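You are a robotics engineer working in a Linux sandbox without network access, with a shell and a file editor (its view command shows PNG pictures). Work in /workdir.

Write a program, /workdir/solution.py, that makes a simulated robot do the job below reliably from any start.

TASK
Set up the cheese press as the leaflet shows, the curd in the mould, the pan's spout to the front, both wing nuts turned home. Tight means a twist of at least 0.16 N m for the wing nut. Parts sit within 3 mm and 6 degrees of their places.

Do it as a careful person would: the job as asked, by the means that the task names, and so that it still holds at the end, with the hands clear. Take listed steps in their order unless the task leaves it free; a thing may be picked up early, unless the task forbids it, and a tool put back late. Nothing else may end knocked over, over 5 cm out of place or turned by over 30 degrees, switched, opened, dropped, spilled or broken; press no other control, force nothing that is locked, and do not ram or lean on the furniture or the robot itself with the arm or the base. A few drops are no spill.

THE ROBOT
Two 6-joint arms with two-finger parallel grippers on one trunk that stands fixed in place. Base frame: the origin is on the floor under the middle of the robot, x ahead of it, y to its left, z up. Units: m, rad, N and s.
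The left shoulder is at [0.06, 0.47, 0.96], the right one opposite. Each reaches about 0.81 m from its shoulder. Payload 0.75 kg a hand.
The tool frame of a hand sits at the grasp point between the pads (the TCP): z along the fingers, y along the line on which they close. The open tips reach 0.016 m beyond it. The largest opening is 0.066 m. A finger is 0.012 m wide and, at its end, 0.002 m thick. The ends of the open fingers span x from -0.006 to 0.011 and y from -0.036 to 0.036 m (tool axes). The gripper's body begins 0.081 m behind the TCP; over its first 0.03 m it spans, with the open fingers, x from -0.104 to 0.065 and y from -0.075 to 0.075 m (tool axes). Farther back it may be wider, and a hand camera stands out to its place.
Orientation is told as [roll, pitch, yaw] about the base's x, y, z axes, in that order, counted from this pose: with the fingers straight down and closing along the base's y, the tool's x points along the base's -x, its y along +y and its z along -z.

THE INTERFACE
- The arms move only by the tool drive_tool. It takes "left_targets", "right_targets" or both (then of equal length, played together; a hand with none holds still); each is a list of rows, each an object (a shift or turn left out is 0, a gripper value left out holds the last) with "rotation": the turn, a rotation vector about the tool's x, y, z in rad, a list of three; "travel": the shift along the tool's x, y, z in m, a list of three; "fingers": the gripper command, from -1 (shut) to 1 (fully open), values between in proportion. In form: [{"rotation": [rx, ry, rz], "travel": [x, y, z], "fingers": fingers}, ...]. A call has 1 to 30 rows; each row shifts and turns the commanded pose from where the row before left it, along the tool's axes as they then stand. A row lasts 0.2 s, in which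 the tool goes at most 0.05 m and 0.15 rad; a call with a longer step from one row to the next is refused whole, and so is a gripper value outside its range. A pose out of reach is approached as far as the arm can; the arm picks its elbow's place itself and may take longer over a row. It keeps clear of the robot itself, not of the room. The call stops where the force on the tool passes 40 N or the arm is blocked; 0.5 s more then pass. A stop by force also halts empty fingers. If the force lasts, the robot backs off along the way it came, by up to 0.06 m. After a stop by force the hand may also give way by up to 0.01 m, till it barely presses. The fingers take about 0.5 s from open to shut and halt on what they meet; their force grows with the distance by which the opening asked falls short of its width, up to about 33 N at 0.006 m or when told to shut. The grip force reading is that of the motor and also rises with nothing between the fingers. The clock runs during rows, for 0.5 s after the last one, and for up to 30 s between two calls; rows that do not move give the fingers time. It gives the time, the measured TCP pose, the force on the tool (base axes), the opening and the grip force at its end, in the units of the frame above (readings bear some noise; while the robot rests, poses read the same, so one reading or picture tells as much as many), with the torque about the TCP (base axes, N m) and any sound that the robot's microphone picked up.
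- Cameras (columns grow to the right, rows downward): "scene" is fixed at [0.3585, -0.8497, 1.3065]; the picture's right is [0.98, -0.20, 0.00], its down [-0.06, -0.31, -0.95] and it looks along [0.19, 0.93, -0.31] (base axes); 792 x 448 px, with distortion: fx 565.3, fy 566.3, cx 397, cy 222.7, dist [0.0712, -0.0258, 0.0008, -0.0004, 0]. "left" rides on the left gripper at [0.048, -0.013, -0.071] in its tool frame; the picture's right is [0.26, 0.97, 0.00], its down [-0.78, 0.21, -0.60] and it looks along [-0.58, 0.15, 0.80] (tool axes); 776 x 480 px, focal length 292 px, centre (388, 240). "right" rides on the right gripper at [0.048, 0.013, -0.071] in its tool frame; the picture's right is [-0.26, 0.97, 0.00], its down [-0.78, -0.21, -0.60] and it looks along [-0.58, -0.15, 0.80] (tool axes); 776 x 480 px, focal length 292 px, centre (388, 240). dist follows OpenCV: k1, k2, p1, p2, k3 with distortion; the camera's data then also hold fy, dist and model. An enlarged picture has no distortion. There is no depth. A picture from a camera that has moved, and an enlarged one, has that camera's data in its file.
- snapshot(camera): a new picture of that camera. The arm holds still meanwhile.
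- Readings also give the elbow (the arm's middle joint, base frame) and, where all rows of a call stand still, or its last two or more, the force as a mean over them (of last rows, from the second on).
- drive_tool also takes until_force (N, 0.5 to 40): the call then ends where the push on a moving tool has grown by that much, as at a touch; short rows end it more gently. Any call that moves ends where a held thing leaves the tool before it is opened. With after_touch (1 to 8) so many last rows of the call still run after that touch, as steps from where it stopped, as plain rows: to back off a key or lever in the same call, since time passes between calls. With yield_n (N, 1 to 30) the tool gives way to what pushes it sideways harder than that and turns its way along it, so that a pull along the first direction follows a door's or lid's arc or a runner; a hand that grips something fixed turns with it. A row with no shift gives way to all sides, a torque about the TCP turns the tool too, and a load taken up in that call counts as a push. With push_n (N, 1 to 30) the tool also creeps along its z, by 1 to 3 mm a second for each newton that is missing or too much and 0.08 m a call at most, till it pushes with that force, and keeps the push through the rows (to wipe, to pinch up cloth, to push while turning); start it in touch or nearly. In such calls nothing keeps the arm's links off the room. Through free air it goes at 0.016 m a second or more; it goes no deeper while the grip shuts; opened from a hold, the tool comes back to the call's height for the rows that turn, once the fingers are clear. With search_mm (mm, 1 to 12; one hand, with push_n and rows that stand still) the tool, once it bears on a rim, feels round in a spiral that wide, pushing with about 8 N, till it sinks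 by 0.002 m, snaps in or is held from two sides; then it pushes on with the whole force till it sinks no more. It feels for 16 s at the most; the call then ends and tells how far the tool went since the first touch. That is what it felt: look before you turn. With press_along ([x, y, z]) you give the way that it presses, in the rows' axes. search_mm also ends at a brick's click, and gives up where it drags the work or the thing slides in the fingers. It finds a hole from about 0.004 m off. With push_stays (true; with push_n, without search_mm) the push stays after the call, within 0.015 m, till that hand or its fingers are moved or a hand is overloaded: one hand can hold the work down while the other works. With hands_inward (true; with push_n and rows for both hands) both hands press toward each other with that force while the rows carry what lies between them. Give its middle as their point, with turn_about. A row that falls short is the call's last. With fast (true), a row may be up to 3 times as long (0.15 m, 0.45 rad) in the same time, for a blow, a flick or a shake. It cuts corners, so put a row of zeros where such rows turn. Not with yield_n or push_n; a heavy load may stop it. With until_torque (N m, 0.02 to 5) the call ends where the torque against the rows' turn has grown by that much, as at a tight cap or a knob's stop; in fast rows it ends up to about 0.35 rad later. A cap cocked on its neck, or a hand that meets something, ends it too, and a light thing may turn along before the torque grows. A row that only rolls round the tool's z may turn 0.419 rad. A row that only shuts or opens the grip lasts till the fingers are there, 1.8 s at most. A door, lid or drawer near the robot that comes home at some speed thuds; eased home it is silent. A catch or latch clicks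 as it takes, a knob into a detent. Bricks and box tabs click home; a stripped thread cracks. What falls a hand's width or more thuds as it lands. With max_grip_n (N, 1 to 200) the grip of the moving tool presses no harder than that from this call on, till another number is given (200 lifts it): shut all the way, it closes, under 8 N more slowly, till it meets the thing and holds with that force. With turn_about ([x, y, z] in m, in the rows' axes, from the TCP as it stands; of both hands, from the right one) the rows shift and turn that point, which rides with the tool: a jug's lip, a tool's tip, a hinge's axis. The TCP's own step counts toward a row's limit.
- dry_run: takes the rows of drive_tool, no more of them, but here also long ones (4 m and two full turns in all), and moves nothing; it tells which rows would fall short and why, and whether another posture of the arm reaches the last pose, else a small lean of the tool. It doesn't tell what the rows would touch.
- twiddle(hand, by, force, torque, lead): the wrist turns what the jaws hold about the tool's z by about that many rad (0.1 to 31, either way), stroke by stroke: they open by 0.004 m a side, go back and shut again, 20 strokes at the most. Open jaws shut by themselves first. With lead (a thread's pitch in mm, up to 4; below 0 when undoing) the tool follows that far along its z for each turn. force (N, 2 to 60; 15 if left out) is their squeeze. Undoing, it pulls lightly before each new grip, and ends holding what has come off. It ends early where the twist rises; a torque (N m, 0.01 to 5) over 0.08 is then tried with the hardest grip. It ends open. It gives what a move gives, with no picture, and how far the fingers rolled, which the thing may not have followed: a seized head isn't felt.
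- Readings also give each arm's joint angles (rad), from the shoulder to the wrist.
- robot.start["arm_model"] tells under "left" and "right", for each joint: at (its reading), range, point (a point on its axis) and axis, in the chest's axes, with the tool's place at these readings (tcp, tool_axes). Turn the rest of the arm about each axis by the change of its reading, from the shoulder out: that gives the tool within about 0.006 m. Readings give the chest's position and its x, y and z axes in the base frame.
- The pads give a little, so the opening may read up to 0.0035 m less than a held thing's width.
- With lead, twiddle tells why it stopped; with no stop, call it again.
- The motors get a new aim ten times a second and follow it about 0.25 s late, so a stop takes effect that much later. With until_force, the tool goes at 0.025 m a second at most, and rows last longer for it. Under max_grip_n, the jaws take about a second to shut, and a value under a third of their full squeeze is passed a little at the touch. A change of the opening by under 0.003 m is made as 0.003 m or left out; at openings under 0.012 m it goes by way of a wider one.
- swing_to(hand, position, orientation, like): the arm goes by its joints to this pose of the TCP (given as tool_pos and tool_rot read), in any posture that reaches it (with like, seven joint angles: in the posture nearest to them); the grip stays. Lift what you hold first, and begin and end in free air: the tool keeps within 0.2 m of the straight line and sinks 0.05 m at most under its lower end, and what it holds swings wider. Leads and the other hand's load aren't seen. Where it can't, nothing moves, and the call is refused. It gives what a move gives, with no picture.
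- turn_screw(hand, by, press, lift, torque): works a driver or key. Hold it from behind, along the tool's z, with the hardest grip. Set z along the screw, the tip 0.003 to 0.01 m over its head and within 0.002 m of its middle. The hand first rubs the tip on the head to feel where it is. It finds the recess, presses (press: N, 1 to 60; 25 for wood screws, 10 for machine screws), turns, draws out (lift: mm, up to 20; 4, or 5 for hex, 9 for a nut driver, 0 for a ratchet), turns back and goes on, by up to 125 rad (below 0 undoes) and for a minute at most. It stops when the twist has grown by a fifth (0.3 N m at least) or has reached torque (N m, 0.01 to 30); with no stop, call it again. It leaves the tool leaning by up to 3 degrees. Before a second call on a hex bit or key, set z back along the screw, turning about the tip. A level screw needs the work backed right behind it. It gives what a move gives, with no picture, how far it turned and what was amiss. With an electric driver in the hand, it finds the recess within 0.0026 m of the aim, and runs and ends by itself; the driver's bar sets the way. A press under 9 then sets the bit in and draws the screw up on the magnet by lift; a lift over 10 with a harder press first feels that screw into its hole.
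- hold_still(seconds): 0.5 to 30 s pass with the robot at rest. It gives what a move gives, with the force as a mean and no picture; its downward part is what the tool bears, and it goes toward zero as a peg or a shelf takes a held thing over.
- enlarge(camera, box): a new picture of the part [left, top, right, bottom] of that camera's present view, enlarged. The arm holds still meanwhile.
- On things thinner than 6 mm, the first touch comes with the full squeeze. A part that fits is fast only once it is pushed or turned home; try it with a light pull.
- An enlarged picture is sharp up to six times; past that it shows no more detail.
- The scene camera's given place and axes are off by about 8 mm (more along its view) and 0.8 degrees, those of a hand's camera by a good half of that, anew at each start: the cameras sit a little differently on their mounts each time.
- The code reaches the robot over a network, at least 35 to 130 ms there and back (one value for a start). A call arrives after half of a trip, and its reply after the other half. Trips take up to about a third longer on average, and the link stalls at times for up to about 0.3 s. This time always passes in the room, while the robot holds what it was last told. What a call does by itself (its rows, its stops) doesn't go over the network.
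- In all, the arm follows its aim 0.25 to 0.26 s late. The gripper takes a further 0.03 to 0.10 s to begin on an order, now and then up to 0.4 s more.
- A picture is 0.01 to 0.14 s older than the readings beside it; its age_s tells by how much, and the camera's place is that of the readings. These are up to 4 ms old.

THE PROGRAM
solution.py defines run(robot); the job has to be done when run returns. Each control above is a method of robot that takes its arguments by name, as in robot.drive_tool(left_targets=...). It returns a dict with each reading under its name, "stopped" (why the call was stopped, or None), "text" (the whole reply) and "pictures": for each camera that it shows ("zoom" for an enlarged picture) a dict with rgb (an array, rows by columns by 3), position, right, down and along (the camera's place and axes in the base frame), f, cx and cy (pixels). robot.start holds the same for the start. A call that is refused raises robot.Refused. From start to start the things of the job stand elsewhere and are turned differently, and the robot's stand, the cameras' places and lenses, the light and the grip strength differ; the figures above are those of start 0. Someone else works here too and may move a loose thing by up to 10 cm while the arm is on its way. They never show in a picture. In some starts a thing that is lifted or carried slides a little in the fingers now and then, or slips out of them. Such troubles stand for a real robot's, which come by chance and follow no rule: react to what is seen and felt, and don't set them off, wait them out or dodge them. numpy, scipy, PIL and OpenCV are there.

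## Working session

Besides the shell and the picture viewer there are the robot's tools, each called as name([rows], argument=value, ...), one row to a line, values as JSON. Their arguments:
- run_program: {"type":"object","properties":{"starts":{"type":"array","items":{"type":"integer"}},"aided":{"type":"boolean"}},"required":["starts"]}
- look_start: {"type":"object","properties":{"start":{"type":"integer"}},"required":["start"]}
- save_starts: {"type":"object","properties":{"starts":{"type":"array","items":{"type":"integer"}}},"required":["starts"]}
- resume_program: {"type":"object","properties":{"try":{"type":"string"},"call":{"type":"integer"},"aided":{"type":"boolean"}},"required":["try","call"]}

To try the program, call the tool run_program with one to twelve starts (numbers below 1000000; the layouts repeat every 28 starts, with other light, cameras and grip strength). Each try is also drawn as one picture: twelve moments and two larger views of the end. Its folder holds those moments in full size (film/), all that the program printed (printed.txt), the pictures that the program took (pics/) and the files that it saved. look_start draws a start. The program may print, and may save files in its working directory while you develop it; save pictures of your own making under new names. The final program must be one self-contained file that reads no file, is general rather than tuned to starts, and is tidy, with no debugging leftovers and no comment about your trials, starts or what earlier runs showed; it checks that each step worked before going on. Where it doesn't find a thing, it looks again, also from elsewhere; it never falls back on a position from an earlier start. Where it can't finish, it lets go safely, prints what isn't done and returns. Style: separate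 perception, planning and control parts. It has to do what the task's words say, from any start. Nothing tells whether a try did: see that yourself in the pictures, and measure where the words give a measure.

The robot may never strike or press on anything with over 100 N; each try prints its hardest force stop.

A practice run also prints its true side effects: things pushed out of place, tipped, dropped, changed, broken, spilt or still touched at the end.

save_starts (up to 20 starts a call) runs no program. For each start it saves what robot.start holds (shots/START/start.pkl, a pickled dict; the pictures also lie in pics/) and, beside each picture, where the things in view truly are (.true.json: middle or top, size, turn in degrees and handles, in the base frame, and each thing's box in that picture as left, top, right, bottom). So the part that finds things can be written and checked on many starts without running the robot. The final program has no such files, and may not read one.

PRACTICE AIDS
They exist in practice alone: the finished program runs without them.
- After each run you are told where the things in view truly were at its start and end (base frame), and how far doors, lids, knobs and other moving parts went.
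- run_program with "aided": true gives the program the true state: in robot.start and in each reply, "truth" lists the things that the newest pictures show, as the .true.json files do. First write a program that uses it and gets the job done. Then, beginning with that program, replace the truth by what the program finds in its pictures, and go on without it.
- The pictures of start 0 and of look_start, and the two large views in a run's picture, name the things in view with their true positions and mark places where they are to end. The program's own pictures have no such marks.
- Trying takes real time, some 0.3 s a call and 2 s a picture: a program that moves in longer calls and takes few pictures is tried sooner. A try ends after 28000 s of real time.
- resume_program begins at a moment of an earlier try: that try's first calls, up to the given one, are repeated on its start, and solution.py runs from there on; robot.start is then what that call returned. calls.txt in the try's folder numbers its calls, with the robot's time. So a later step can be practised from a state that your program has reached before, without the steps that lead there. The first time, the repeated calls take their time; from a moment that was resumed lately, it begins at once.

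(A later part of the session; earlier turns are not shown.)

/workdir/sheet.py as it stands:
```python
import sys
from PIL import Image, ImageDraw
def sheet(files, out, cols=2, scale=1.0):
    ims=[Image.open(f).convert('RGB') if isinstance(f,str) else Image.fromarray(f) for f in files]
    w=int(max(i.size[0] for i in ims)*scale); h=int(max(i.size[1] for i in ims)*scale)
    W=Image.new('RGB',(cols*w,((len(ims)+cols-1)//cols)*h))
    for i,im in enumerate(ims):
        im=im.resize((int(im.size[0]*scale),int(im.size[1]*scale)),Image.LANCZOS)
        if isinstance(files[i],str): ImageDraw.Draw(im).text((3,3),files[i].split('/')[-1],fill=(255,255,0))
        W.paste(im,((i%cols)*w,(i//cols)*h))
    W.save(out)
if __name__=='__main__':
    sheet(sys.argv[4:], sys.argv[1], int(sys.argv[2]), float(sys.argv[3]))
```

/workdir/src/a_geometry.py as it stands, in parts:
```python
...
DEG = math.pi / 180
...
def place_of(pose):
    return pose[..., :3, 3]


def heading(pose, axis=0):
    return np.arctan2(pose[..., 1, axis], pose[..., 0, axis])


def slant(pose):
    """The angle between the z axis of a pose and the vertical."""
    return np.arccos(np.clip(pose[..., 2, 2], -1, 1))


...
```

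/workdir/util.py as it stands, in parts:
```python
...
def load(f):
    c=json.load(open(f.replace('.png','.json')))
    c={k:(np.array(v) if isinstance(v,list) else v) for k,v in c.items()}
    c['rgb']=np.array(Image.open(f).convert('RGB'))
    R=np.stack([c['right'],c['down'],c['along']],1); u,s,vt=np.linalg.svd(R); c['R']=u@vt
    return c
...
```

```bash
cd /workdir; cat src/e_search.py src/f_world.py src/m_control.py src/tap.txt; cat t23.py; cat mk.sh; cat exp/e8.py; cut -c1-200 exp/cal.txt | grep -v '^ *[0-9]*: ' | head -80
```

```text
# ---- Finding things: colours say where to look, edges say what is there -----------------

# The mean and the spread of a material's log brightness, warmth and purple tint.
MATERIALS = {"dark": [(4.0, -0.03, -0.01), (0.35, 0.08, 0.03)], "board": [(4.35, 0.34, 0.07), (0.3, 0.1, 0.035)],
             "wood": [(4.95, 0.25, -0.06), (0.3, 0.06, 0.03)], "brass": [(4.4, 0.52, -0.23), (0.5, 0.13, 0.08)],
             "curd": [(5.2, 0.1, -0.07), (0.25, 0.045, 0.025)], "green": [(4.8, -0.07, -0.45), (0.3, 0.07, 0.1)],
             "blue": [(4.7, -0.45, -0.03), (0.3, 0.09, 0.04)], "pale": [(4.95, 0.01, 0.0), (0.4, 0.06, 0.025)]}


def material_odds(rgb):
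    """How likely each pixel shows each material; the picture's greys set its white balance."""
    tone = np.log(cv2.GaussianBlur(np.float32(rgb), (0, 0), 1.3) + 8) @ np.float32([[0, 0.5, 0.5], [1, 0, -1], [0, -0.5, 0.5]])
    for _ in range(2):
        tone[..., 1:] -= np.median(tone[norm(tone[..., 1:], axis=-1) < 0.2][::20, 1:], axis=0)
    odds = np.array([(1 + np.square((tone - mean) / spread) @ np.float32([1 / 8] * 3)) ** -6
                     for mean, spread in np.float32([*MATERIALS.values()])])
    return dict(zip(MATERIALS, odds / (odds.sum(0) + 1e-5)))


def best_views(shots, point, count):
    """The shots that show a point largest and most from above."""
    shown = [shot for shot in shots if shot.shows(point[None])[0]]
    return sorted(shown, key=lambda shot: -shot.focal * (shot.eye - point)[2] / norm(shot.eye - point) ** 2)[:count]


def edge_support(views, shape, pose, others=()):
    trace = trace_body(views, shape, pose, pose, 2 * MM, others)
    return matched_edges(trace, np.zeros(6), 1.2)[1].sum() / trace.weight.sum() if trace else 0.0


def stencil(shape, orientation, cell):
    """Weighs a shape's outline from above against a band round it."""
    half = math.ceil(shape.radius / cell) + 6
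    spots = (np.indices((2 * half + 1,) * 2).reshape(2, -1).T - half) * cell
    rays = np.insert(spots, 2, -50, axis=1) @ orientation[:3, :3]
    inside = np.float32(np.isfinite(shape.entry(shape.centre + 50 * orientation[2, :3], rays))).reshape(2 * half + 1, -1)
    band = cv2.dilate(inside, np.ones((11, 11))) - cv2.dilate(inside, np.ones((3, 3)))
    return inside / inside.sum() - band / band.sum()


class Survey:
    """What a number of shots agree to show of the workplace."""
    CELL, LOW = 2 * MM, 16 * MM

    def __init__(self, shots, height):
        self.shots, self.height, self.chart = shots, height, Chart(*WORKPLACE, self.CELL)
        self.odds = [material_odds(shot.rgb) for shot in shots]
        self.levels = {}

    def share(self, material, level=LOW):
        """The share of a material in the views of each spot on a level above the counter."""
        if level not in self.levels:
            self.levels[level] = [self.chart.lookup(shot, self.height + level) for shot in self.shots]
        votes, total = 0, 0.02
        for odds, (pixels, steepness) in zip(self.odds, self.levels[level]):
            weight = (steepness > 0.4) * steepness ** 4
            votes, total = votes + weight * cv2.remap(odds[material], pixels, None, cv2.INTER_LINEAR), total + weight
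        return votes / total

    def guesses(self, kind):
        """Likely poses of a thing by its colour and outline, with their scores."""
        coarse = math.ceil(kind.shape.radius / 0.045)
        for rest in kind.rests:
            stature = np.ptp(carry(rest, kind.shape.corners)[:, 2])
            share = self.share(kind.material)
            if 0.036 < stature < 0.1:
                share = np.minimum(share, self.share(kind.material, round(stature, 2)))
            share = cv2.blur(share, (coarse, coarse))[::coarse, ::coarse]
            pattern = stencil(kind.shape, rest, coarse * self.CELL)
            period = 2 * math.pi if rest is ON_ITS_SIDE else kind.period
            yaws = np.arange(0, period + 1e-6, min(0.3, 0.012 / kind.shape.radius))
            scores = np.array([cv2.filter2D(share, -1, cv2.warpAffine(
                pattern, cv2.getRotationMatrix2D((len(pattern) // 2,) * 2, yaw / DEG, 1), pattern.shape)) for yaw in yaws])
            best = scores.max(0)
            for row, column in np.argwhere((best == cv2.dilate(best, np.ones((11, 11)))) & (best > 0.08)):
                pose = turn(Z, yaws[scores[:, row, column].argmax()]) @ rest @ shift(-kind.shape.centre)
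                foot = self.height - carry(pose, kind.shape.corners)[:, 2].min()
                yield best[row, column], shift([*self.chart.spots[row * coarse, column * coarse], foot]) @ pose


# ---- What is known of the workplace ------------------------------------------------------

@dataclass(eq=False)
class Thing:
    kind: Kind
    pose: np.ndarray

    @property
    def body(self):
        return self.kind.shape, self.pose

    @property
    def centre(self):
        return carry(self.pose, self.kind.shape.centre)

    @property
    def corners(self):
        return carry(self.pose, self.kind.shape.corners)

    def distance(self, points):
        return self.kind.shape.distance(carry(invert(self.pose), points))


class World:
    """The counter, the things on it and the backdrop: the leaflet and whatever else stands behind the work."""
    BACKDROP_SLOPE = 0.4

    def __init__(self, height):
        self.height, self.things, self.fixtures = height, [], []
        self.chart, self.backdrop = None, None

    def all(self, kind):
        return [thing for thing in self.things if thing.kind is kind]

    def bodies(self, without=()):
        return [thing.body for thing in self.things if thing not in without] + self.fixtures

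    def ground(self, points):
        """The height of the counter, board, rest or plinth under points."""
        points = np.atleast_2d(points)
        floors = [board.body for board in self.all(BOARD)] + [(PLINTH, base.pose) for base in self.all(BASE)]
        heights = np.full(len(points), self.height)
        for shape, pose in floors + [body for body in self.fixtures if body[0] is RESTS]:
            top = shape.corners[:, 2].max()
            probes = carry(invert(pose), points) * [1, 1, 0] + (top - MM) * Z
            heights = np.where(shape.distance(probes) < 0, np.maximum(heights, self.height + top), heights)
        return heights

    def room_behind(self, points):
        """How far points are from the backdrop."""
        sheared = points[:, :2] - np.outer(points[:, 2] - self.height, [self.BACKDROP_SLOPE, 0])
        return map_coordinates(self.backdrop, self.chart.pixel(sheared).T[::-1], order=1, mode="nearest")

    def has_room_for(self, thing):
        """Whether a thing could be there: near the boards, before the backdrop and in no other thing."""
        centre = thing.centre[None]
        for other in self.things:
            solid = {BOARD: None, BASE: PLINTH}.get(other.kind, other.kind.shape.hull)
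            if solid and Placed(solid, other.pose).distance(centre)[0] < (-5 if other.kind is BASE else 6) * MM:
                return False
        if self.backdrop is None:
            return centre[0, 0] < 0.7
        return self.room_behind(centre)[0] > 0 and min(board.distance(centre)[0] for board in self.all(BOARD)) < 0.2

    def chart_backdrop(self, survey):
        self.chart = survey.chart
        spots = np.dstack([self.chart.spots, np.full(self.chart.spots.shape[:2], self.height + 5 * MM)])
        known = np.min([thing.distance(spots.reshape(-1, 3)) for thing in self.things], 0).reshape(spots.shape[:2]) < 8 * MM
        behind = spots[..., 0] > min(board.centre[0] for board in self.all(BOARD)) + 0.135
        beside = spots[..., 1] < min(board.corners[:, 1].min() for board in self.all(BOARD)) - 0.07
        foreign = (survey.share("dark", 0) < 0.25) & behind & ~beside & ~known
        foreign = np.maximum.accumulate(cv2.morphologyEx(np.uint8(foreign), cv2.MORPH_OPEN, np.ones((15, 15))), 0)
        self.backdrop = (distance_transform_edt(1 - foreign) - distance_transform_edt(foreign)) * self.chart.cell

    def chart_fixtures(self, survey):
        """One of the boards carries two rests and two stakes."""
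        wood = survey.share("wood", 20 * MM)
        marks = np.array([solid.corners.mean(0) for solid in STAKES.solids + RESTS.solids])
        marks = np.r_[marks[:2], marks[2:] + 16 * MM * X, marks[2:] - 16 * MM * X]
        poses = [board.pose @ turn(Z, angle) for board in self.all(BOARD) for angle in (0, math.pi)]
        pose = max(poses, key=lambda pose: np.median(map_coordinates(wood, survey.chart.pixel(carry(pose, marks)).T[::-1])))
        self.fixtures = [(RESTS, pose), (STAKES, pose)]


def measure_afresh(world, shots, kind, pose):
    """Fits a thing from a rough guess; returns it with the share of its edges that were found."""
    shape, centre = kind.shape, carry(pose, kind.shape.centre)
    ground = world.ground(centre)[0]
    pose = shift((ground - world.height) * Z) @ pose
    views, others = best_views(shots, np.array([*centre[:2], ground + 0.01]), 5), world.bodies(world.all(BOARD))
    propped = world.ground(carry(pose, shape.corners * 1.1)).max() > ground and kind not in (BASE, BOARD)
    tilt = 10 * DEG if propped or slant(pose) > 1 else 1 * DEG
    reach = np.clip(shape.radius / 4, 6 * MM, 12 * MM)
    spread = np.r_[reach / 2, reach / 2, 4 * MM if propped else 1 * MM, tilt, tilt, 10 * DEG]
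    pose, support = fit_pose(views, shape, pose, spread, [reach, reach / 2, 3 * MM], others=others)
    if kind.period == 2 * math.pi:
        pose = max(pose @ turn(Z, circle(40)), key=lambda turned: edge_support(views, shape, turned, others))
    pose, support = fit_pose(views, shape, pose, spread / 2, np.array([4, 2, 1.5]) * MM, others=others)
    return Thing(kind, pose), support


def search(world, survey, kind, tries):
    """The best supported things of a kind that the survey shows, apart from those known."""
    guesses = [(score, pose) for score, pose in sorted(survey.guesses(kind), key=lambda guess: -guess[0])
               if world.has_room_for(Thing(kind, pose))]
    return [(*measure_afresh(world, survey.shots, kind, pose), score) for score, pose in guesses[:tries]]


# ======================================================================================
# CONTROL
# ======================================================================================

class Arm:
    """One arm with its calibration. Postures are true joint angles: readings plus offsets."""

    FRICTION = np.array([2.5, 2.0, 8.5, 1.2, 2.2, 4.0]) * 1e-3
    FRICTION_BY_LOAD = np.array([0, 0.65, 0, 0.45, 0.8, 0])
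    FINGERS_DOWN = turn(Y, math.pi)

    def __init__(self, robot, side):
        self.robot, self.side = robot, side
        self.mirror = np.array([-1, 1, 1, -1, 1, -1] if side == "left" else [1] * 6)
        self.shoulder = np.array(robot.start["chest position"]) + [0.06, -0.47 * self.mirror[0], 0]
        self.offsets, self.mount = np.zeros(6), CAMERA_MOUNT[side]
        self.aim = None
        self.note(robot.start)

    def note(self, reply):
        tool = shift(reply[f"{self.side}_tool_pos"]) @ self.FINGERS_DOWN
        tool[:3, :3] = Rotation.from_euler("xyz", reply[f"{self.side}_tool_rot"]).as_matrix() @ tool[:3, :3]
        coarse = np.delete(reply[f"{self.side}_joint angles"], 2) * self.mirror
        fine = joint_angles(self.shoulder, tool)
        self.reading = fine if np.all(abs(fine - coarse) < 0.01) else coarse
        self.opening = reply[f"{self.side}_width"]
        self.force = np.array(reply[f"{self.side}_force"])
        self.moment = np.array(reply[f"{self.side}_moment"])
        self.stopped = reply.get("stopped")

    @property
    def q(self):
        return self.reading + self.offsets

    @property
    def tool(self):
        return tool_pose(self.shoulder, self.q)

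    def posture(self, tool):
        return joint_angles(self.shoulder, tool)

    def sag(self, q):
        """How far gravity pulls each joint from its aim."""
        upper, fore, wrist, tool = link_poses(self.shoulder, q)
        hand, arm = tool[..., :3, 2], fore[..., :3, 2]
        levers = [0 * hand, 2.5 * hand + 8.3 * arm + 15.3 * upper[..., :3, :3] @ unit(UPPER_ARM),
                  1.1 * hand + 8.7 * arm, 9.8 * hand, 3.8 * hand, -1.7 * tool[..., :3, 0]]
        axes = [0 * hand, upper[..., :3, 1], upper[..., :3, 1], arm, wrist[..., :3, 1], hand]
        return 1e-3 * np.stack([(np.cross(lever, -Z) * axis).sum(-1) for lever, axis in zip(levers, axes)], -1)

    def swing(self, q):
        """An absolute move through free air, after which the motors' aim is known."""
        aim = q - self.offsets - self.sag(q)
        tool = tool_pose(self.shoulder, aim)
        turned = Rotation.from_matrix((tool @ self.FINGERS_DOWN)[:3, :3]).as_euler("xyz")
        self.note(self.robot.swing_to(hand=self.side, position=place_of(tool).tolist(), orientation=turned.tolist(),
                                      like=np.insert(aim * self.mirror, 2, 0).tolist()))
        self.aim = aim

    def lag(self):
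        return self.aim - self.reading + self.sag(self.q)

    def paced(self, path, speed):
        """Postures along a path, one for each row, easing in and out."""
        path = np.concatenate([[self.q], path])
        tools = tool_pose(self.shoulder, path)
        steps = difference(tools[:-1], tools[1:])
        rows = np.maximum(norm(steps[:, :3], axis=1) / (0.2 * speed), norm(steps[:, 3:], axis=1) / min(0.3, 2 * speed))
        rows = np.r_[0, np.cumsum(np.maximum(rows, abs(np.diff(path, axis=0)).max(1) / 0.3) + 1e-9)]
        count = math.ceil(rows[-1]) + (2 if rows[-1] > 1 else 0)
        pace = np.minimum(np.minimum(np.arange(1, count + 1) / 2, np.arange(count, 0, -1) / 3), 1)
        marks = np.cumsum(pace) / pace.sum() * rows[-1]
        return np.stack([np.interp(marks, rows, column) for column in path.T], 1)

    def send(self, aims, fingers=None, **options):
        """Plays joint aims as rows. False if the robot stopped on the way."""
        for first in range(0, len(aims), 30):
            chunk = np.concatenate([[self.aim], aims[first:first + 30]])
            tools = tool_pose(self.shoulder, chunk)
            steps = difference(tools[:-1], tools[1:])
            rows = [{"travel": step[:3].tolist(), "rotation": step[3:].tolist()} for step in steps]
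            if fingers is not None:
                rows[0]["fingers"] = float(np.clip(2 * fingers / FULL_OPENING - 1, -1, 1))
            if norm(steps[:, :3], axis=1).max() > 0.049 or norm(steps[:, 3:], axis=1).max() > 0.149:
                options["fast"] = True
            self.note(self.robot.drive_tool(**{f"{self.side}_targets": rows}, **options))
            self.aim = chunk[-1]
            if self.stopped:
                return False
        return True

    def aims(self, postures):
        """The aims that take the arm through postures: each joint is led by its sag and its friction."""
        last, way, ways = self.q, np.zeros(6), []
        for q in postures:
            moving = abs(q - last) > 7e-4
            way, last = np.where(moving, np.sign(q - last), way), np.where(moving, q, last)
            ways.append(way)
        sag = self.sag(postures)
        return postures - self.offsets - sag + np.array(ways) * (self.FRICTION + self.FRICTION_BY_LOAD * abs(sag))

    def follow(self, path, speed=0.2, rest=0, **options):
        aims = self.aims(self.paced(path, speed))
        return self.send(np.concatenate([aims, aims[-1:].repeat(rest, 0)]), **options)

    def line(self, start, end):
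        """Postures along the straight way between two tool poses."""
        step = difference(start, end)
        shares = np.linspace(0, 1, 2 + int(norm(step[:3]) / 0.01 + norm(step[3:]) / 0.05))[1:]
        return self.posture(start @ nudge(shares[:, None] * step))

    def glide(self, tool, speed=0.1, rest=0, **options):
        path = self.line(self.tool, tool)
        if np.isnan(path).any():
            raise Trouble(f"the {self.side} arm does not reach there")
        return self.follow(path, speed, rest, **options)

    def set_fingers(self, opening, rows=1, **options):
        self.send(self.aim[None].repeat(rows, 0), opening, **options)

    def snapshot(self):
        return Shot(self.robot.snapshot(camera=self.side)["pictures"][self.side], self)

    def close_up(self, points, margin=1.15):
        """An enlarged picture round the given points."""
        frame = View({"rgb": np.zeros((*PICTURE_SIZE[::-1], 3)), "f": FOCAL_LENGTH, "cx": PICTURE_SIZE[0] / 2,
                      "cy": PICTURE_SIZE[1] / 2}, self.tool @ self.mount)
        pixels = frame.project(points)[0].clip(0, PICTURE_SIZE)
        size = PICTURE_SIZE * np.clip((np.ptp(pixels, axis=0) / PICTURE_SIZE).max() * margin + 0.04, 1 / 6, 1)
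        corner = ((pixels.min(0) + pixels.max(0) - size) / 2).clip(0, PICTURE_SIZE - size)
        window = np.r_[corner, corner + size].round().astype(int).tolist()
        return Shot(self.robot.enlarge(camera=self.side, box=window)["pictures"]["zoom"], self)


# ---- development only ----
import pickle as _pk, time as _tm, traceback as _tb
class Tap:
    def __init__(s, robot):
        s._r = robot; s.start = robot.start; s.Refused = robot.Refused; s.log = []; s.last = robot.start; s.truth = {}; s._see(robot.start)
    def _see(s, r):
        if r.get("truth"): s.truth_now = r["truth"]
    def __getattr__(s, name):
        f = getattr(s._r, name)
        def g(**kw):
            t = _tm.time(); r = f(**kw); s._see(r)
            e = {k: v for k, v in r.items() if k != "pictures"}
            e["pictures"] = {c: {k: v for k, v in p.items() if k != "rgb"} for c, p in r.get("pictures", {}).items()}
            e.update(n=len(s.log) + 1, name=name, kw=kw, real=_tm.time() - t, wall=t); s.log.append(e)
            if "time_s" in r: s.last = r
            return r
        return g
    def save(s): _pk.dump(s.log, open("log.pkl", "wb"))
np.set_printoptions(precision=2, suppress=True, linewidth=200)
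import os; os.environ['OMP_NUM_THREADS']='1'; os.environ['OPENBLAS_NUM_THREADS']='1'
exec(open('dev.py').read()); cv2.setNumThreads(1)
for s in map(int,sys.argv[1:]):
    arms,shots,h=load_survey(survey_run(s)); t0=time.time(); S=Survey(shots,h); TT=all_truth(s); o=[]; W=World(h); log=[]
    for k,n,tries in ((BOARD,2,3),(BASE,1,2),(GRID,1,2),(FOLLOWER,1,2),(PAN,1,3),(CURD,1,4),(BAR,1,3),(MOULD,1,6),(NUT,2,8),(PUSHER,1,8),(WASHER,2,5),(SPRING,2,24)):
        F=search(W,S,k,tries); tt=[t for t in TT if KIND[t['name']]==k.name]; r=[]; ok=np.zeros(len(F),bool)
        for t in tt:
            m=np.array([norm(f[0].centre[:2]-t['centre'][:2])<(.028 if s==9 else .016) and abs(min(slant(f[0].pose)/DEG,180-slant(f[0].pose)/DEG)-t['tilt'])<20 for f in F]); ok|=m
            if m.any():
                i=max(np.flatnonzero(m),key=lambda i:F[i][1]); f=F[i]; r.append('%d:%.2f'%(i,f[1])); W.things.append(f[0])
                if t['tilt']<45 and abs(slant(f[0].pose)/DEG-t['tilt'])>3: r[-1]+='(t%d/%d)'%(slant(f[0].pose)/DEG,t['tilt'])
                if t['tilt']<45 and k.period and k is not BOARD and abs(wrap(heading(f[0].pose)-t['yaw']*DEG,k.period))>4*DEG: r[-1]+='(YAW%d)'%(wrap(heading(f[0].pose)-t['yaw']*DEG,k.period)/DEG)
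            else: r.append('MISS')
        if k is BOARD and len(W.things)<2: W.things=[f[0] for f in F[:2]]
        log+=[(k.name,f[0].pose,f[1],f[2],x) for f,x in zip(F,ok)]
        o.append(k.name[:3]+' '+','.join(r)+'/%.2f'%max([f[1] for f,x in zip(F,ok) if not x]+[0]))
        if k is BASE: W.chart_fixtures(S); W.chart_backdrop(S)
    pickle.dump((h,[(t.kind.name,t.pose) for t in W.things],W.fixtures[0][1],W.backdrop,log),open('/tmp/w%d.pkl'%s,'wb'))
    print(s,'%.0fs'%(time.time()-t0),' '.join(o).replace('0.','.'),flush=True)
#!/bin/bash
# mk.sh [experiment]: builds solution.py
cd /workdir
if [ -n "$1" ]; then cat src/[a-z]_*.py src/tap.txt exp/cal.txt $1 > solution.py; else cat src/[a-z]_*.py > solution.py; fi
python3 -m py_compile solution.py && wc -l solution.py
SURVEY = np.array([[0.29, 0.34, 0.75, 0.74, 1.63, 1.43], [0.7, -0.11, 1.35, 0.41, 1.23, 2.07], [-0.31, 0.15, 1.0, 0.23, 1.41, 2.77], [-0.34, -0.53, 1.69, 0.67, 1.55, 1.22], [0.75,-0.15,1.2,0,1.95,0.0], [1.14, -0.03, 1.29, -0.7, 1.4, -2.69], [0.77, 0.13, 1.08, -0.45, 1.31, -2.56], [0.22, 0.3, 0.82, -0.93, 1.91, -2.85]])
PARK = np.array([-0.2,-0.8,1.85,0,1.8,0])
def run(robot):
    robot = Tap(robot); S = []
    for side in ("right", "left"):
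        a = Arm(robot, side)
        q = a.q; q[1] -= .3; q[4] = 1.9; a.swing(q)
        for q in SURVEY * a.mirror:
            a.follow([q], 0.3, rest=1); S.append((side, 'big', q, a.q, a.aim, a.stopped))
            robot.snapshot(camera=side)
        a.follow([PARK * a.mirror], .3)
    _pk.dump(S, open('servo.pkl', 'wb')); robot.save()
CAL = {0: ([0.3585, -0.8497, 1.3065], 0.91463, {'right': ([0.00529, -0.00076, 0.00026, 0.01534, -0.01145, 0.04408], [[-0.24954, -0.776339, -0.578816, 0.052225], [0.968349, -0.203449, -0.144598, 0.0128
PARK = np.array([-0.2,-0.8,1.85,0,1.8,0])
def dev_start(robot):
    s = min(CAL, key=lambda k: norm(np.array(CAL[k][0]) - robot.start['pictures']['scene']['position']))
    arms = {k: Arm(robot, k) for k in ('right', 'left')}
    for k, a in arms.items():
        a.offsets, a.mount = map(np.array, CAL[s][2][k]); a.mount[:3,:3] = Rotation.from_matrix(a.mount[:3,:3]).as_matrix()
        q = a.q; q[1] -= .3; q[4] = 1.9; a.swing(q)
    return s, arms, CAL[s][1]
def run(robot):
    robot = Tap(robot)
    try: main(robot)
    except Exception: _tb.print_exc(file=__import__('sys').stdout)
    robot.save()
def resumed(robot, s):
    arms = {k: Arm(robot, k) for k in ('right', 'left')}
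    for k, a in arms.items():
        a.offsets, a.mount = map(np.array, CAL[s][2][k]); a.mount[:3,:3] = Rotation.from_matrix(a.mount[:3,:3]).as_matrix(); a.swing(a.q)
    return arms['right'], arms['left']
def tpose(t): return shift([*t['centre'][:2], t['foot_top_z'][0]]) @ turn(Z, t['yaw'] * DEG)
def named(robot, n): return [t for t in robot.truth_now if t['name'] == n]
def tell(robot, n, tag=''): print(tag, '#', len(robot.log), [(t['centre'], t['yaw'], t['tilt'], t['foot_top_z']) for t in named(robot, n)])
def settle(a, T, n=3, tol=.5e-3):
    for i in range(n):
        a.glide(T, .05, rest=2); e = place_of(a.tool) - place_of(T)
        if norm(e[:2]) < tol: break
    return e * 1e3
def azim(a, p): return math.atan2(p[1] - a.shoulder[1], p[0] - a.shoulder[0])
```

```bash
cd /workdir; cat dev.py
```

```text
import json, glob, pickle, os, sys, time
from PIL import Image
for _f in sorted(glob.glob('/workdir/src/[a-z]_*.py')): exec(compile(open(_f).read(), _f, 'exec'))
np.set_printoptions(precision=2,suppress=True,linewidth=200)
from sheet import sheet
def picture(f):
    c=json.load(open(f.replace('.png','.json')))
    c={k:(np.array(v) if isinstance(v,list) else v) for k,v in c.items()}
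    c['rgb']=np.array(Image.open(f).convert('RGB')); return c
def rawpose(c):
    T=shift(c['position']); u,s,vt=np.linalg.svd(np.stack([c['right'],c['down'],c['along']],1)); T[:3,:3]=u@vt; return T
def draw(view,bodies,scale=1,crop=None,step=None,col=(255,0,255),others=()):
    im=cv2.resize(view.rgb,None,fx=scale,fy=scale,interpolation=cv2.INTER_CUBIC)
    for i,(s,T) in enumerate(bodies):
        P,_=visible_edges(view,s,T,[b for j,b in enumerate(bodies) if j!=i]+list(others),step or s.radius/30)
        for u in (view.project(P)[0]+.5)*scale-.5: cv2.circle(im,(int(u[0]*16),int(u[1]*16)),12,col,-1,cv2.LINE_AA,4)
    if crop is not None:
        x0,y0,x1,y1=(np.array(crop)*scale).astype(int); im=im[max(0,y0):y1,max(0,x0):x1]
    return im
def measure(make,par,views,poses,spread,reaches=(2,1,.6,.4,.4,.4),fixed=(),sig=3.0,tool_fit=True):
    """fit shape parameters (mm) and one pose per view"""
    par=dict(par); names=[k for k in par if k not in fixed]; poses=[p.copy() for p in poses]; p0=dict(par); tot=np.zeros((len(views),6))
    for reach in reaches:
        rows=[];nv=len(views)
        for i,v in enumerate(views):
            s=(make(i,**par)); T=poses[i]; eye=carry(invert(T),v.eye); step=s.radius/50
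            P,D=s.edges(eye,step); Pw=carry(T,P); m=v.shows(Pw,[(s,T)]); piv=shift(carry(T,s.centre))
            tr=trace_edges(v,Pw[m],D[m]@T[:3,:3].T,piv,reach*MM)
            G=np.zeros((m.sum(),len(names)+6*nv)); G[:,len(names)+6*i:len(names)+6*i+6]=tr.gain
            for j,k in enumerate(names):
                for e in (1e-3,-1e-3,1e-4):
                    P2=make(i,**{**par,k:par[k]+e}).edges(eye,step)[0]
                    if P2.shape==P.shape and abs(P2-P).max()<1e-4: G[:,j]=(((P2-P)[m]@T[:3,:3].T)*tr.gain[:,:3]).sum(1)/e; break
                else: print('no jac',k)
            tr.gain=G; rows.append(vars(tr).values())
        tr=EdgeTrace(*joined(rows)); sp=np.r_[[sig]*len(names),np.tile(spread,nv)]; st=np.zeros(len(sp))
        cur=np.r_[[par[k]-p0[k] for k in names],tot.ravel()]
        for tol in (3,2.5,2,1.5,1.2):
            o,t=matched_edges(tr,st,tol); W=tr.gain.T*t*.3
            H=W@tr.gain+np.diag(sp**-2.); st=np.linalg.solve(H,W@o-cur/sp**2)
        for j,k in enumerate(names): par[k]+=st[j]
        for i in range(nv):
            piv=shift(carry(poses[i],make(i,**par).centre)); d=st[len(names)+6*i:][:6]; tot[i]+=d; poses[i]=piv@nudge(d)@invert(piv)@poses[i]
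    sd=np.sqrt(np.diag(np.linalg.inv(H)))
    print(' '.join(f'{k}={par[k]:.2f}({sd[j]:.2f})' for j,k in enumerate(names)),'support %.2f'%t.mean())
    return par,poses
class FakeRobot:
    def __init__(s,start): s.start=pickle.load(open(f'/workdir/shots/{start%28}/start.pkl','rb'))
def truth_of(start): return json.load(open(f'/workdir/shots/{start%28}/pics/000_scene.true.json'))['things']
def load_survey(run,n=16,cal=True):
    start=int(run.split('start')[-1]); rb=FakeRobot(start); arms={s:Arm(rb,s) for s in ('right','left')}
    fs=[f for f in sorted(glob.glob(f'/workdir/runs/{run}/pics/*.png')) if not f.split('/')[-1].startswith('000') and f[:-4].endswith(('left','right'))][:n]
    shots=[Shot(picture(f),arms[f[:-4].split('_')[-1]]) for f in fs]
    cf=f'/workdir/runs/{run}/cal.pkl'; h=None
    if cal:
        if not os.path.exists(cf):
            for a in arms.values(): calibrate_camera(a,[s for s in shots if s.arm is a])
            for s in shots: s.calibrate()
            h=calibrate_joints(list(arms.values()),shots)[0]
            pickle.dump((h,{k:(a.offsets,a.mount) for k,a in arms.items()}),open(cf,'wb'))
        h,c=pickle.load(open(cf,'rb'))
        for k,a in arms.items(): a.offsets,a.mount=c[k]
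        for s in shots: s.calibrate()
    return arms,shots,h
def true_pose(t,height=None):
    """pose with origin at the foot, for upright things"""
    return shift([*t['centre'][:2],t['foot_top_z'][0]])@turn(Z,t['yaw']*DEG)
def measure_shared(make,par,groups,spread,reaches=(2,1,.6,.4,.4,.4),fixed=(),sig=3.0,jit=(3e-4,3e-4,3e-4,1e-3,1e-3,1e-3)):
    """groups: [(views,pose)]; one pose for each group"""
    par=dict(par); names=[k for k in par if k not in fixed]; poses=[g[1].copy() for g in groups]; p0=dict(par); nv=len(groups); tot=np.zeros((nv,6))
    for reach in reaches:
        rows=[]; s=make(**par); step=s.radius/40
        for i,(views,_) in enumerate(groups):
          for v in views:
            T=poses[i]; eye=carry(invert(T),v.eye)
            P,D=s.edges(eye,step); Pw=carry(T,P); m=v.shows(Pw,[(s,T)]); piv=shift(carry(T,s.centre))
            if m.sum()<10: continue
            tr=trace_edges(v,Pw[m],D[m]@T[:3,:3].T,piv,reach*MM)
            G=np.zeros((m.sum(),len(names)+6*nv)); G[:,len(names)+6*i:len(names)+6*i+6]=tr.gain
            for j,k in enumerate(names):
                for e in (1e-3,-1e-3,1e-4):
                    P2=make(**{**par,k:par[k]+e}).edges(eye,step)[0]
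                    if P2.shape==P.shape and abs(P2-P).max()<1e-4: G[:,j]=(((P2-P)[m]@T[:3,:3].T)*tr.gain[:,:3]).sum(1)/e; break
            tr.gain=G; rows.append(vars(tr).values())
        tr=EdgeTrace(*joined(rows)); sp=np.r_[[sig]*len(names),np.tile(spread,nv)]; st=np.zeros(len(sp))
        cur=np.r_[[par[k]-p0[k] for k in names],tot.ravel()]
        for tol in (3,2.5,2,1.5,1.2):
            o,t=matched_edges(tr,st,tol); W=tr.gain.T*t*.3
            H=W@tr.gain+np.diag(sp**-2.); st=np.linalg.solve(H,W@o-cur/sp**2)
        for j,k in enumerate(names): par[k]+=st[j]
        for i in range(nv):
            piv=shift(carry(poses[i],s.centre)); d=st[len(names)+6*i:][:6]; tot[i]+=d; poses[i]=piv@nudge(d)@invert(piv)@poses[i]
    sd=np.sqrt(np.diag(np.linalg.inv(H)))
    print(' '.join(f'{k}={par[k]:.2f}({sd[j]:.2f})' for j,k in enumerate(names)),'support %.2f'%t.mean())
    return par,poses
KIND={'press base':'base','drip pan':'pan','draining grid':'grid','cheese mould':'mould','wrapped curd':'curd','follower disc':'follower','pusher block':'pusher','pressure bar':'bar','press spring':'spring','spring washer':'washer','wing nut':'nut','press parts board':'board','dairy board':'board'}
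def survey_run(s): return ('010' if s<6 else '013' if s<17 else '019')+'_start%d'%s
def all_truth(s):
    T={}
    for c in ('scene','left','right'):
        f=f'/workdir/shots/{s%28}/pics/000_{c}.true.json'
        if os.path.exists(f):
            for t in json.load(open(f))['things']:
                if t['name'] in KIND: T[(t['name'],tuple(t['centre']))]=t
    return list(T.values())
KINDS={k.name:k for k in (BASE,PAN,GRID,MOULD,CURD,FOLLOWER,PUSHER,BAR,SPRING,WASHER,NUT,BOARD)}
SHAPES={n:k.shape for n,k in KINDS.items()}
```

View /workdir/start0/pics/000_scene.png

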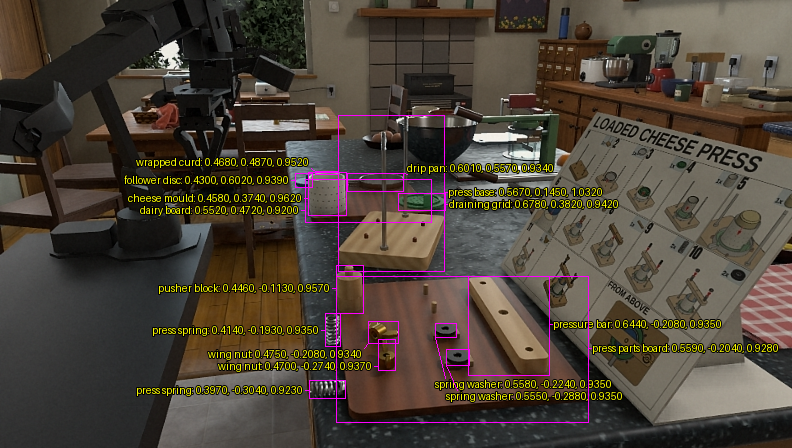

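```bash
cd /workdir; cat t24.py; cat truth_all.txt | head -60; ls runs | wc -l; ls runs | tail -30; ls runs/010_start0/pics | head -40
```

```text
exec(open('dev.py').read())
I=[]
for a in sys.argv[1:]:
    s,k,th=a.split(':'); s=int(s); arms,shots,h=load_survey(survey_run(s)); h,things,fx,bd,log=pickle.load(open('/tmp/w%d.pkl'%s,'rb')); sh=KINDS[k].shape; seen=[]
    L=[l for l in log if l[0]==k and l[2]>float(th)]
    if th=='9': L=[(k,shift([*t['centre'][:2],t['foot_top_z'][0]]),0,0,0) for t in all_truth(s) if KIND[t['name']]==k and t['tilt']>45]
    for _,T,u,sc,ok in L:
        c=carry(T,sh.centre)
        for v in best_views(shots,c,3):
            p=v.project(c)[0]; r=sh.radius*1.8*v.focal/v.project(c)[1]; z=150/(2*r)
            im=draw(v,[(sh,T)],scale=z,crop=[*(p-r),*(p+r)],step=sh.radius/8); im=cv2.resize(im,(150,150)); cv2.putText(im,'%d %.2f %d t%d'%(s,u,ok,slant(T)/DEG),(2,12),0,.45,(255,255,0)); I.append(im)
sheet(I,'/tmp/s.png',12)
== 0 [0.3585, -0.8497, 1.3065] [0.1897, 0.9302, -0.3141] 565.3
   press base         [0.567, 0.145, 1.032] [0.24, 0.16, 0.235] -114.0 0 [0.915, 1.15] 
   drip pan           [0.601, 0.557, 0.934] [0.12, 0.148, 0.018] -90.0 0 [0.925, 0.943] 
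   draining grid      [0.678, 0.382, 0.942] [0.111, 0.111, 0.034] -87.0 0 [0.925, 0.959] 
   cheese mould       [0.458, 0.374, 0.962] [0.078, 0.078, 0.075] 139.0 0 [0.925, 1.0] 
   wrapped curd       [0.468, 0.487, 0.952] [0.066, 0.066, 0.055] -90.0 0 [0.925, 0.98] 
   follower disc      [0.43, 0.602, 0.939] [0.071, 0.071, 0.028] 50.0 0 [0.925, 0.953] 
   pusher block       [0.446, -0.113, 0.957] [0.036, 0.036, 0.064] -49.0 0 [0.925, 0.989] 
   pressure bar       [0.644, -0.208, 0.935] [0.232, 0.036, 0.02] -93.0 0 [0.925, 0.945] 
   press spring       [0.414, -0.193, 0.935] [0.018, 0.018, 0.04] 90.0 0 [0.915, 0.955] 
   spring washer      [0.558, -0.224, 0.935] [0.026, 0.026, 0.005] -93.0 0 [0.933, 0.938] 
   press spring       [0.397, -0.304, 0.923] [0.018, 0.018, 0.04] -96.0 90 [0.912, 0.935] 
   spring washer      [0.555, -0.288, 0.935] [0.026, 0.026, 0.005] -93.0 0 [0.933, 0.938] 
   wing nut           [0.475, -0.208, 0.934] [0.046, 0.018, 0.024] 128.0 90 [0.925, 0.943] 
   wing nut           [0.47, -0.274, 0.937] [0.046, 0.018, 0.024] -93.0 0 [0.925, 0.949] 
   press parts board  [0.559, -0.204, 0.928] [0.32, 0.27, 0.026] -93.0 0 [0.915, 0.941] 
   dairy board        [0.552, 0.472, 0.92] [0.32, 0.27, 0.01] -90.0 0 [0.915, 0.925] 
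== 1 [0.2486, -0.849, 1.4819] [0.2621, 0.8285, -0.4948] 524.7
   press base         [0.534, 0.095, 1.032] [0.24, 0.16, 0.235] -178.0 0 [0.915, 1.15] 
   drip pan           [0.496, 0.479, 0.934] [0.12, 0.148, 0.018] -92.0 0 [0.925, 0.943] 
   draining grid      [0.503, 0.282, 0.942] [0.111, 0.111, 0.034] -137.0 0 [0.925, 0.959] 
   cheese mould       [0.369, 0.314, 0.962] [0.078, 0.078, 0.075] -178.0 0 [0.925, 1.0] 
   wrapped curd       [0.36, 0.414, 0.952] [0.066, 0.066, 0.055] -92.0 0 [0.925, 0.98] 
   follower disc      [0.372, 0.58, 0.935] [0.071, 0.071, 0.028] -179.0 11 [0.914, 0.956] 
   pusher block       [0.293, -0.053, 0.933] [0.036, 0.036, 0.064] -169.0 90 [0.914, 0.952] 
   pressure bar       [0.538, -0.283, 0.935] [0.232, 0.036, 0.02] -89.0 0 [0.925, 0.945] 
   press spring       [0.495, -0.131, 0.945] [0.018, 0.018, 0.04] -26.0 0 [0.925, 0.965] 
   spring washer      [0.453, -0.304, 0.935] [0.026, 0.026, 0.005] -89.0 0 [0.933, 0.938] 
   press spring       [0.395, -0.18, 0.945] [0.018, 0.018, 0.04] -113.0 0 [0.925, 0.965] 
   spring washer      [0.454, -0.369, 0.935] [0.026, 0.026, 0.005] -89.0 0 [0.933, 0.938] 
   wing nut           [0.367, -0.265, 0.937] [0.046, 0.018, 0.024] -89.0 0 [0.925, 0.949] 
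   wing nut           [0.346, -0.354, 0.934] [0.046, 0.018, 0.024] 37.0 90 [0.925, 0.943] 
   press parts board  [0.453, -0.284, 0.928] [0.32, 0.27, 0.026] -89.0 0 [0.915, 0.941] 
   dairy board        [0.444, 0.396, 0.92] [0.32, 0.27, 0.01] -92.0 0 [0.915, 0.925] 
== 2 [0.2943, -0.8372, 1.5049] [0.1923, 0.839, -0.509] 533.2
   press base         [0.573, 0.105, 1.032] [0.24, 0.16, 0.235] -92.0 0 [0.915, 1.15] 
   drip pan           [0.52, 0.523, 0.934] [0.12, 0.148, 0.018] 108.0 0 [0.925, 0.943] 
   draining grid      [0.508, 0.348, 0.942] [0.111, 0.111, 0.034] -97.0 0 [0.925, 0.959] 
   cheese mould       [0.364, 0.352, 0.962] [0.078, 0.078, 0.075] -1.0 0 [0.925, 1.0] 
   wrapped curd       [0.366, 0.467, 0.952] [0.066, 0.066, 0.055] -4.0 0 [0.925, 0.98] 
   follower disc      [0.373, 0.597, 0.939] [0.071, 0.071, 0.028] 30.0 0 [0.925, 0.953] 
   pusher block       [0.384, -0.085, 0.957] [0.036, 0.036, 0.064] 178.0 0 [0.925, 0.989] 
   pressure bar       [0.509, -0.267, 0.935] [0.232, 0.036, 0.02] 94.0 0 [0.925, 0.945] 
   press spring       [0.578, -0.128, 0.945] [0.018, 0.018, 0.04] -60.0 0 [0.925, 0.965] 
   spring washer      [0.438, -0.241, 0.935] [0.026, 0.026, 0.005] -93.0 0 [0.933, 0.938] 
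   press spring       [0.396, -0.149, 0.945] [0.018, 0.018, 0.04] 100.0 0 [0.925, 0.965] 
   spring washer      [0.435, -0.306, 0.935] [0.026, 0.026, 0.005] -93.0 0 [0.933, 0.938] 
   wing nut           [0.335, -0.249, 0.934] [0.046, 0.018, 0.024] -146.0 90 [0.925, 0.943] 
   wing nut           [0.344, -0.311, 0.934] [0.046, 0.018, 0.024] -48.0 90 [0.925, 0.943] 
   press parts board  [0.439, -0.221, 0.928] [0.32, 0.27, 0.026] -93.0 0 [0.915, 0.941] 
   dairy board        [0.453, 0.431, 0.92] [0.32, 0.27, 0.01] -97.0 0 [0.915, 0.925] 
== 3 [-0.0398, -0.9442, 1.2824] [0.5648, 0.7867, -0.2493] 591.5
   press base         [0.506, -0.035, 1.032] [0.24, 0.16, 0.235] -91.0 0 [0.915, 1.15] 
   drip pan           [0.508, 0.4, 0.934] [0.12, 0.148, 0.018] -90.0 0 [0.925, 0.943] 
   draining grid      [0.534, 0.178, 0.942] [0.111, 0.111, 0.034] 104.0 0 [0.925, 0.959] 
   cheese mould       [0.385, 0.215, 0.962] [0.078, 0.078, 0.075] -90.0 0 [0.925, 1.0] 
   wrapped curd       [0.375, 0.33, 0.952] [0.066, 0.066, 0.055] -90.0 0 [0.925, 0.98] 
   follower disc      [0.393, 0.516, 0.929] [0.071, 0.071, 0.028] 6.0 0 [0.915, 0.943] 
   pusher block       [0.352, -0.485, 0.957] [0.036, 0.036, 0.064] -97.0 0 [0.925, 0.989] 
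   pressure bar       [0.563, -0.424, 0.935] [0.232, 0.036, 0.02] 92.0 0 [0.925, 0.945] 
43
010_start5
011_start3
012_start3
013_start10
013_start11
013_start12
013_start13
013_start14
013_start15
013_start16
013_start6
013_start7
013_start8
013_start9
014_start7
015_start7
016_start7
017_start7
018_start7
019_start17
019_start18
019_start19
019_start20
019_start21
019_start22
019_start23
019_start24
019_start25
019_start26
019_start27
000_left.json
000_left.png
000_right.json
000_right.png
000_scene.json
000_scene.png
003_right.json
003_right.png
006_right.json
006_right.png
008_right.json
008_right.png
011_right.json
011_right.png
013_right.json
013_right.png
016_right.json
016_right.png
018_right.json
018_right.png
020_right.json
020_right.png
071_left.json
071_left.png
074_left.json
074_left.png
076_left.json
076_left.png
079_left.json
079_left.png
081_left.json
081_left.png
084_left.json
084_left.png
086_left.json
086_left.png
088_left.json
088_left.png
```

```bash
cd /workdir; cat > t25.py <<'E'
exec(open('dev.py').read())
h,things,fx,bd,log=pickle.load(open('/tmp/w0.pkl','rb'))
print(h, place_of(fx), heading(fx)/DEG)
for n,T in things: print(n, place_of(T).round(3), heading(T)/DEG)
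for l in log:
    if l[0]=='washer': print(place_of(l[1])*1e3, l[2:], slant(l[1])/DEG)
E
python3 t25.py; cat /tmp/d1.txt /tmp/d2.txt
```

```text
0.9146278991366286 [ 0.56 -0.2   0.92] -2.698644593018142
board [ 0.56 -0.2   0.92] -2.698644593018142
board [0.55 0.48 0.91] 0.2469053953702643
base [0.56 0.15 0.92] 66.81162311571566
grid [0.67 0.39 0.92] -86.04882165868439
follower [0.42 0.61 0.93] 0.0024769699918841767
pan [0.61 0.56 0.92] -89.87755239762915
curd [0.46 0.49 0.93] 0.0022371595858140564
bar [ 0.65 -0.2   0.93] 87.25264073120266
mould [0.45 0.38 0.93] 0.009532693488956972
nut [ 0.47 -0.21  0.93] 128.7476514780522
nut [ 0.47 -0.27  0.93] 87.28927516853338
pusher [ 0.45 -0.11  0.93] -0.0018103705684345036
spring [ 0.41 -0.19  0.91] -0.0018571209813410894
spring [ 0.38 -0.3   0.93] 84.07238731527072
[ 708.82 -222.36  917.43] (np.float64(0.19367334414911777), np.float32(0.5207889), np.False_) 4.45522039368006
[ 708.9  -189.67  917.57] (np.float64(0.22062787479181903), np.float32(0.5184214), np.False_) 4.534197599809823
[ 406.72 -280.77  915.19] (np.float64(0.21964156913668464), np.float32(0.5039108), np.False_) 0.06656443234518332
[ 711.45 -246.09  912.62] (np.float64(0.2224863686173633), np.float32(0.5032031), np.False_) 9.404431988461853
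[396.75 565.61 913.87] (np.float64(0.2081054229342929), np.float32(0.47531357), np.False_) 0.05157752161871536
0 66s boa 0:.80,1:.65/.00 bas 0:.70/.25 gri 0:.59/.00 fol 0:.68/.00 pan 0:.56/.13 cur 0:.56/.25 bar 0:.80/.14 mou 1:.57/.26 nut 0:.65,1:.56/.31 pus 0:.67/.16 was MISS,MISS/.22 spr 0:.64,2:.46/.29
2 58s boa 0:.83,1:.73/.18 bas 0:.59/.24 gri 0:.50/.00 fol 0:.56/.00 pan 0:.49/.12 cur 0:.53/.18 bar 0:.80/.16 mou 2:.47/.45 nut 0:.63,1:.60/.25 pus 0:.66/.18 was 0:.68,1:.61/.27 spr 0:.63,6:.64/.38
1 62s boa 0:.87,1:.69/.23 bas 0:.67/.13 gri 0:.59/.00 fol 0:.63/.00 pan 0:.57/.17 cur 0:.58/.25 bar 0:.88/.16 mou 3:.57/.60 nut 1:.52,0:.61/.25 pus 0:.68/.13 was 0:.72,1:.66/.24 spr 0:.68,1:.66/.38
3 56s boa 1:.74,0:.76/.12 bas 0:.70/.18 gri 0:.65/.00 fol 0:.71/.00 pan 0:.60/.15 cur 0:.59/.25 bar 0:.80/.17 mou 1:.60/.25 nut 1:.64,0:.59/.28 pus 0:.65/.27 was 1:.63,0:.65/.24 spr 0:.67,1:.66/.38
5 56s boa 0:.77,1:.73/.43 bas 0:.66/.22 gri 0:.57/.00 fol 0:.63/.00 pan 0:.56/.15 cur 0:.61/.23 bar 0:.72/.31 mou 0:.58/.25 nut 0:.55,1:.43/.28 pus 0:.60/.20 was 1:.66,0:.66/.23 spr 0:.62,1:.57/.35
```

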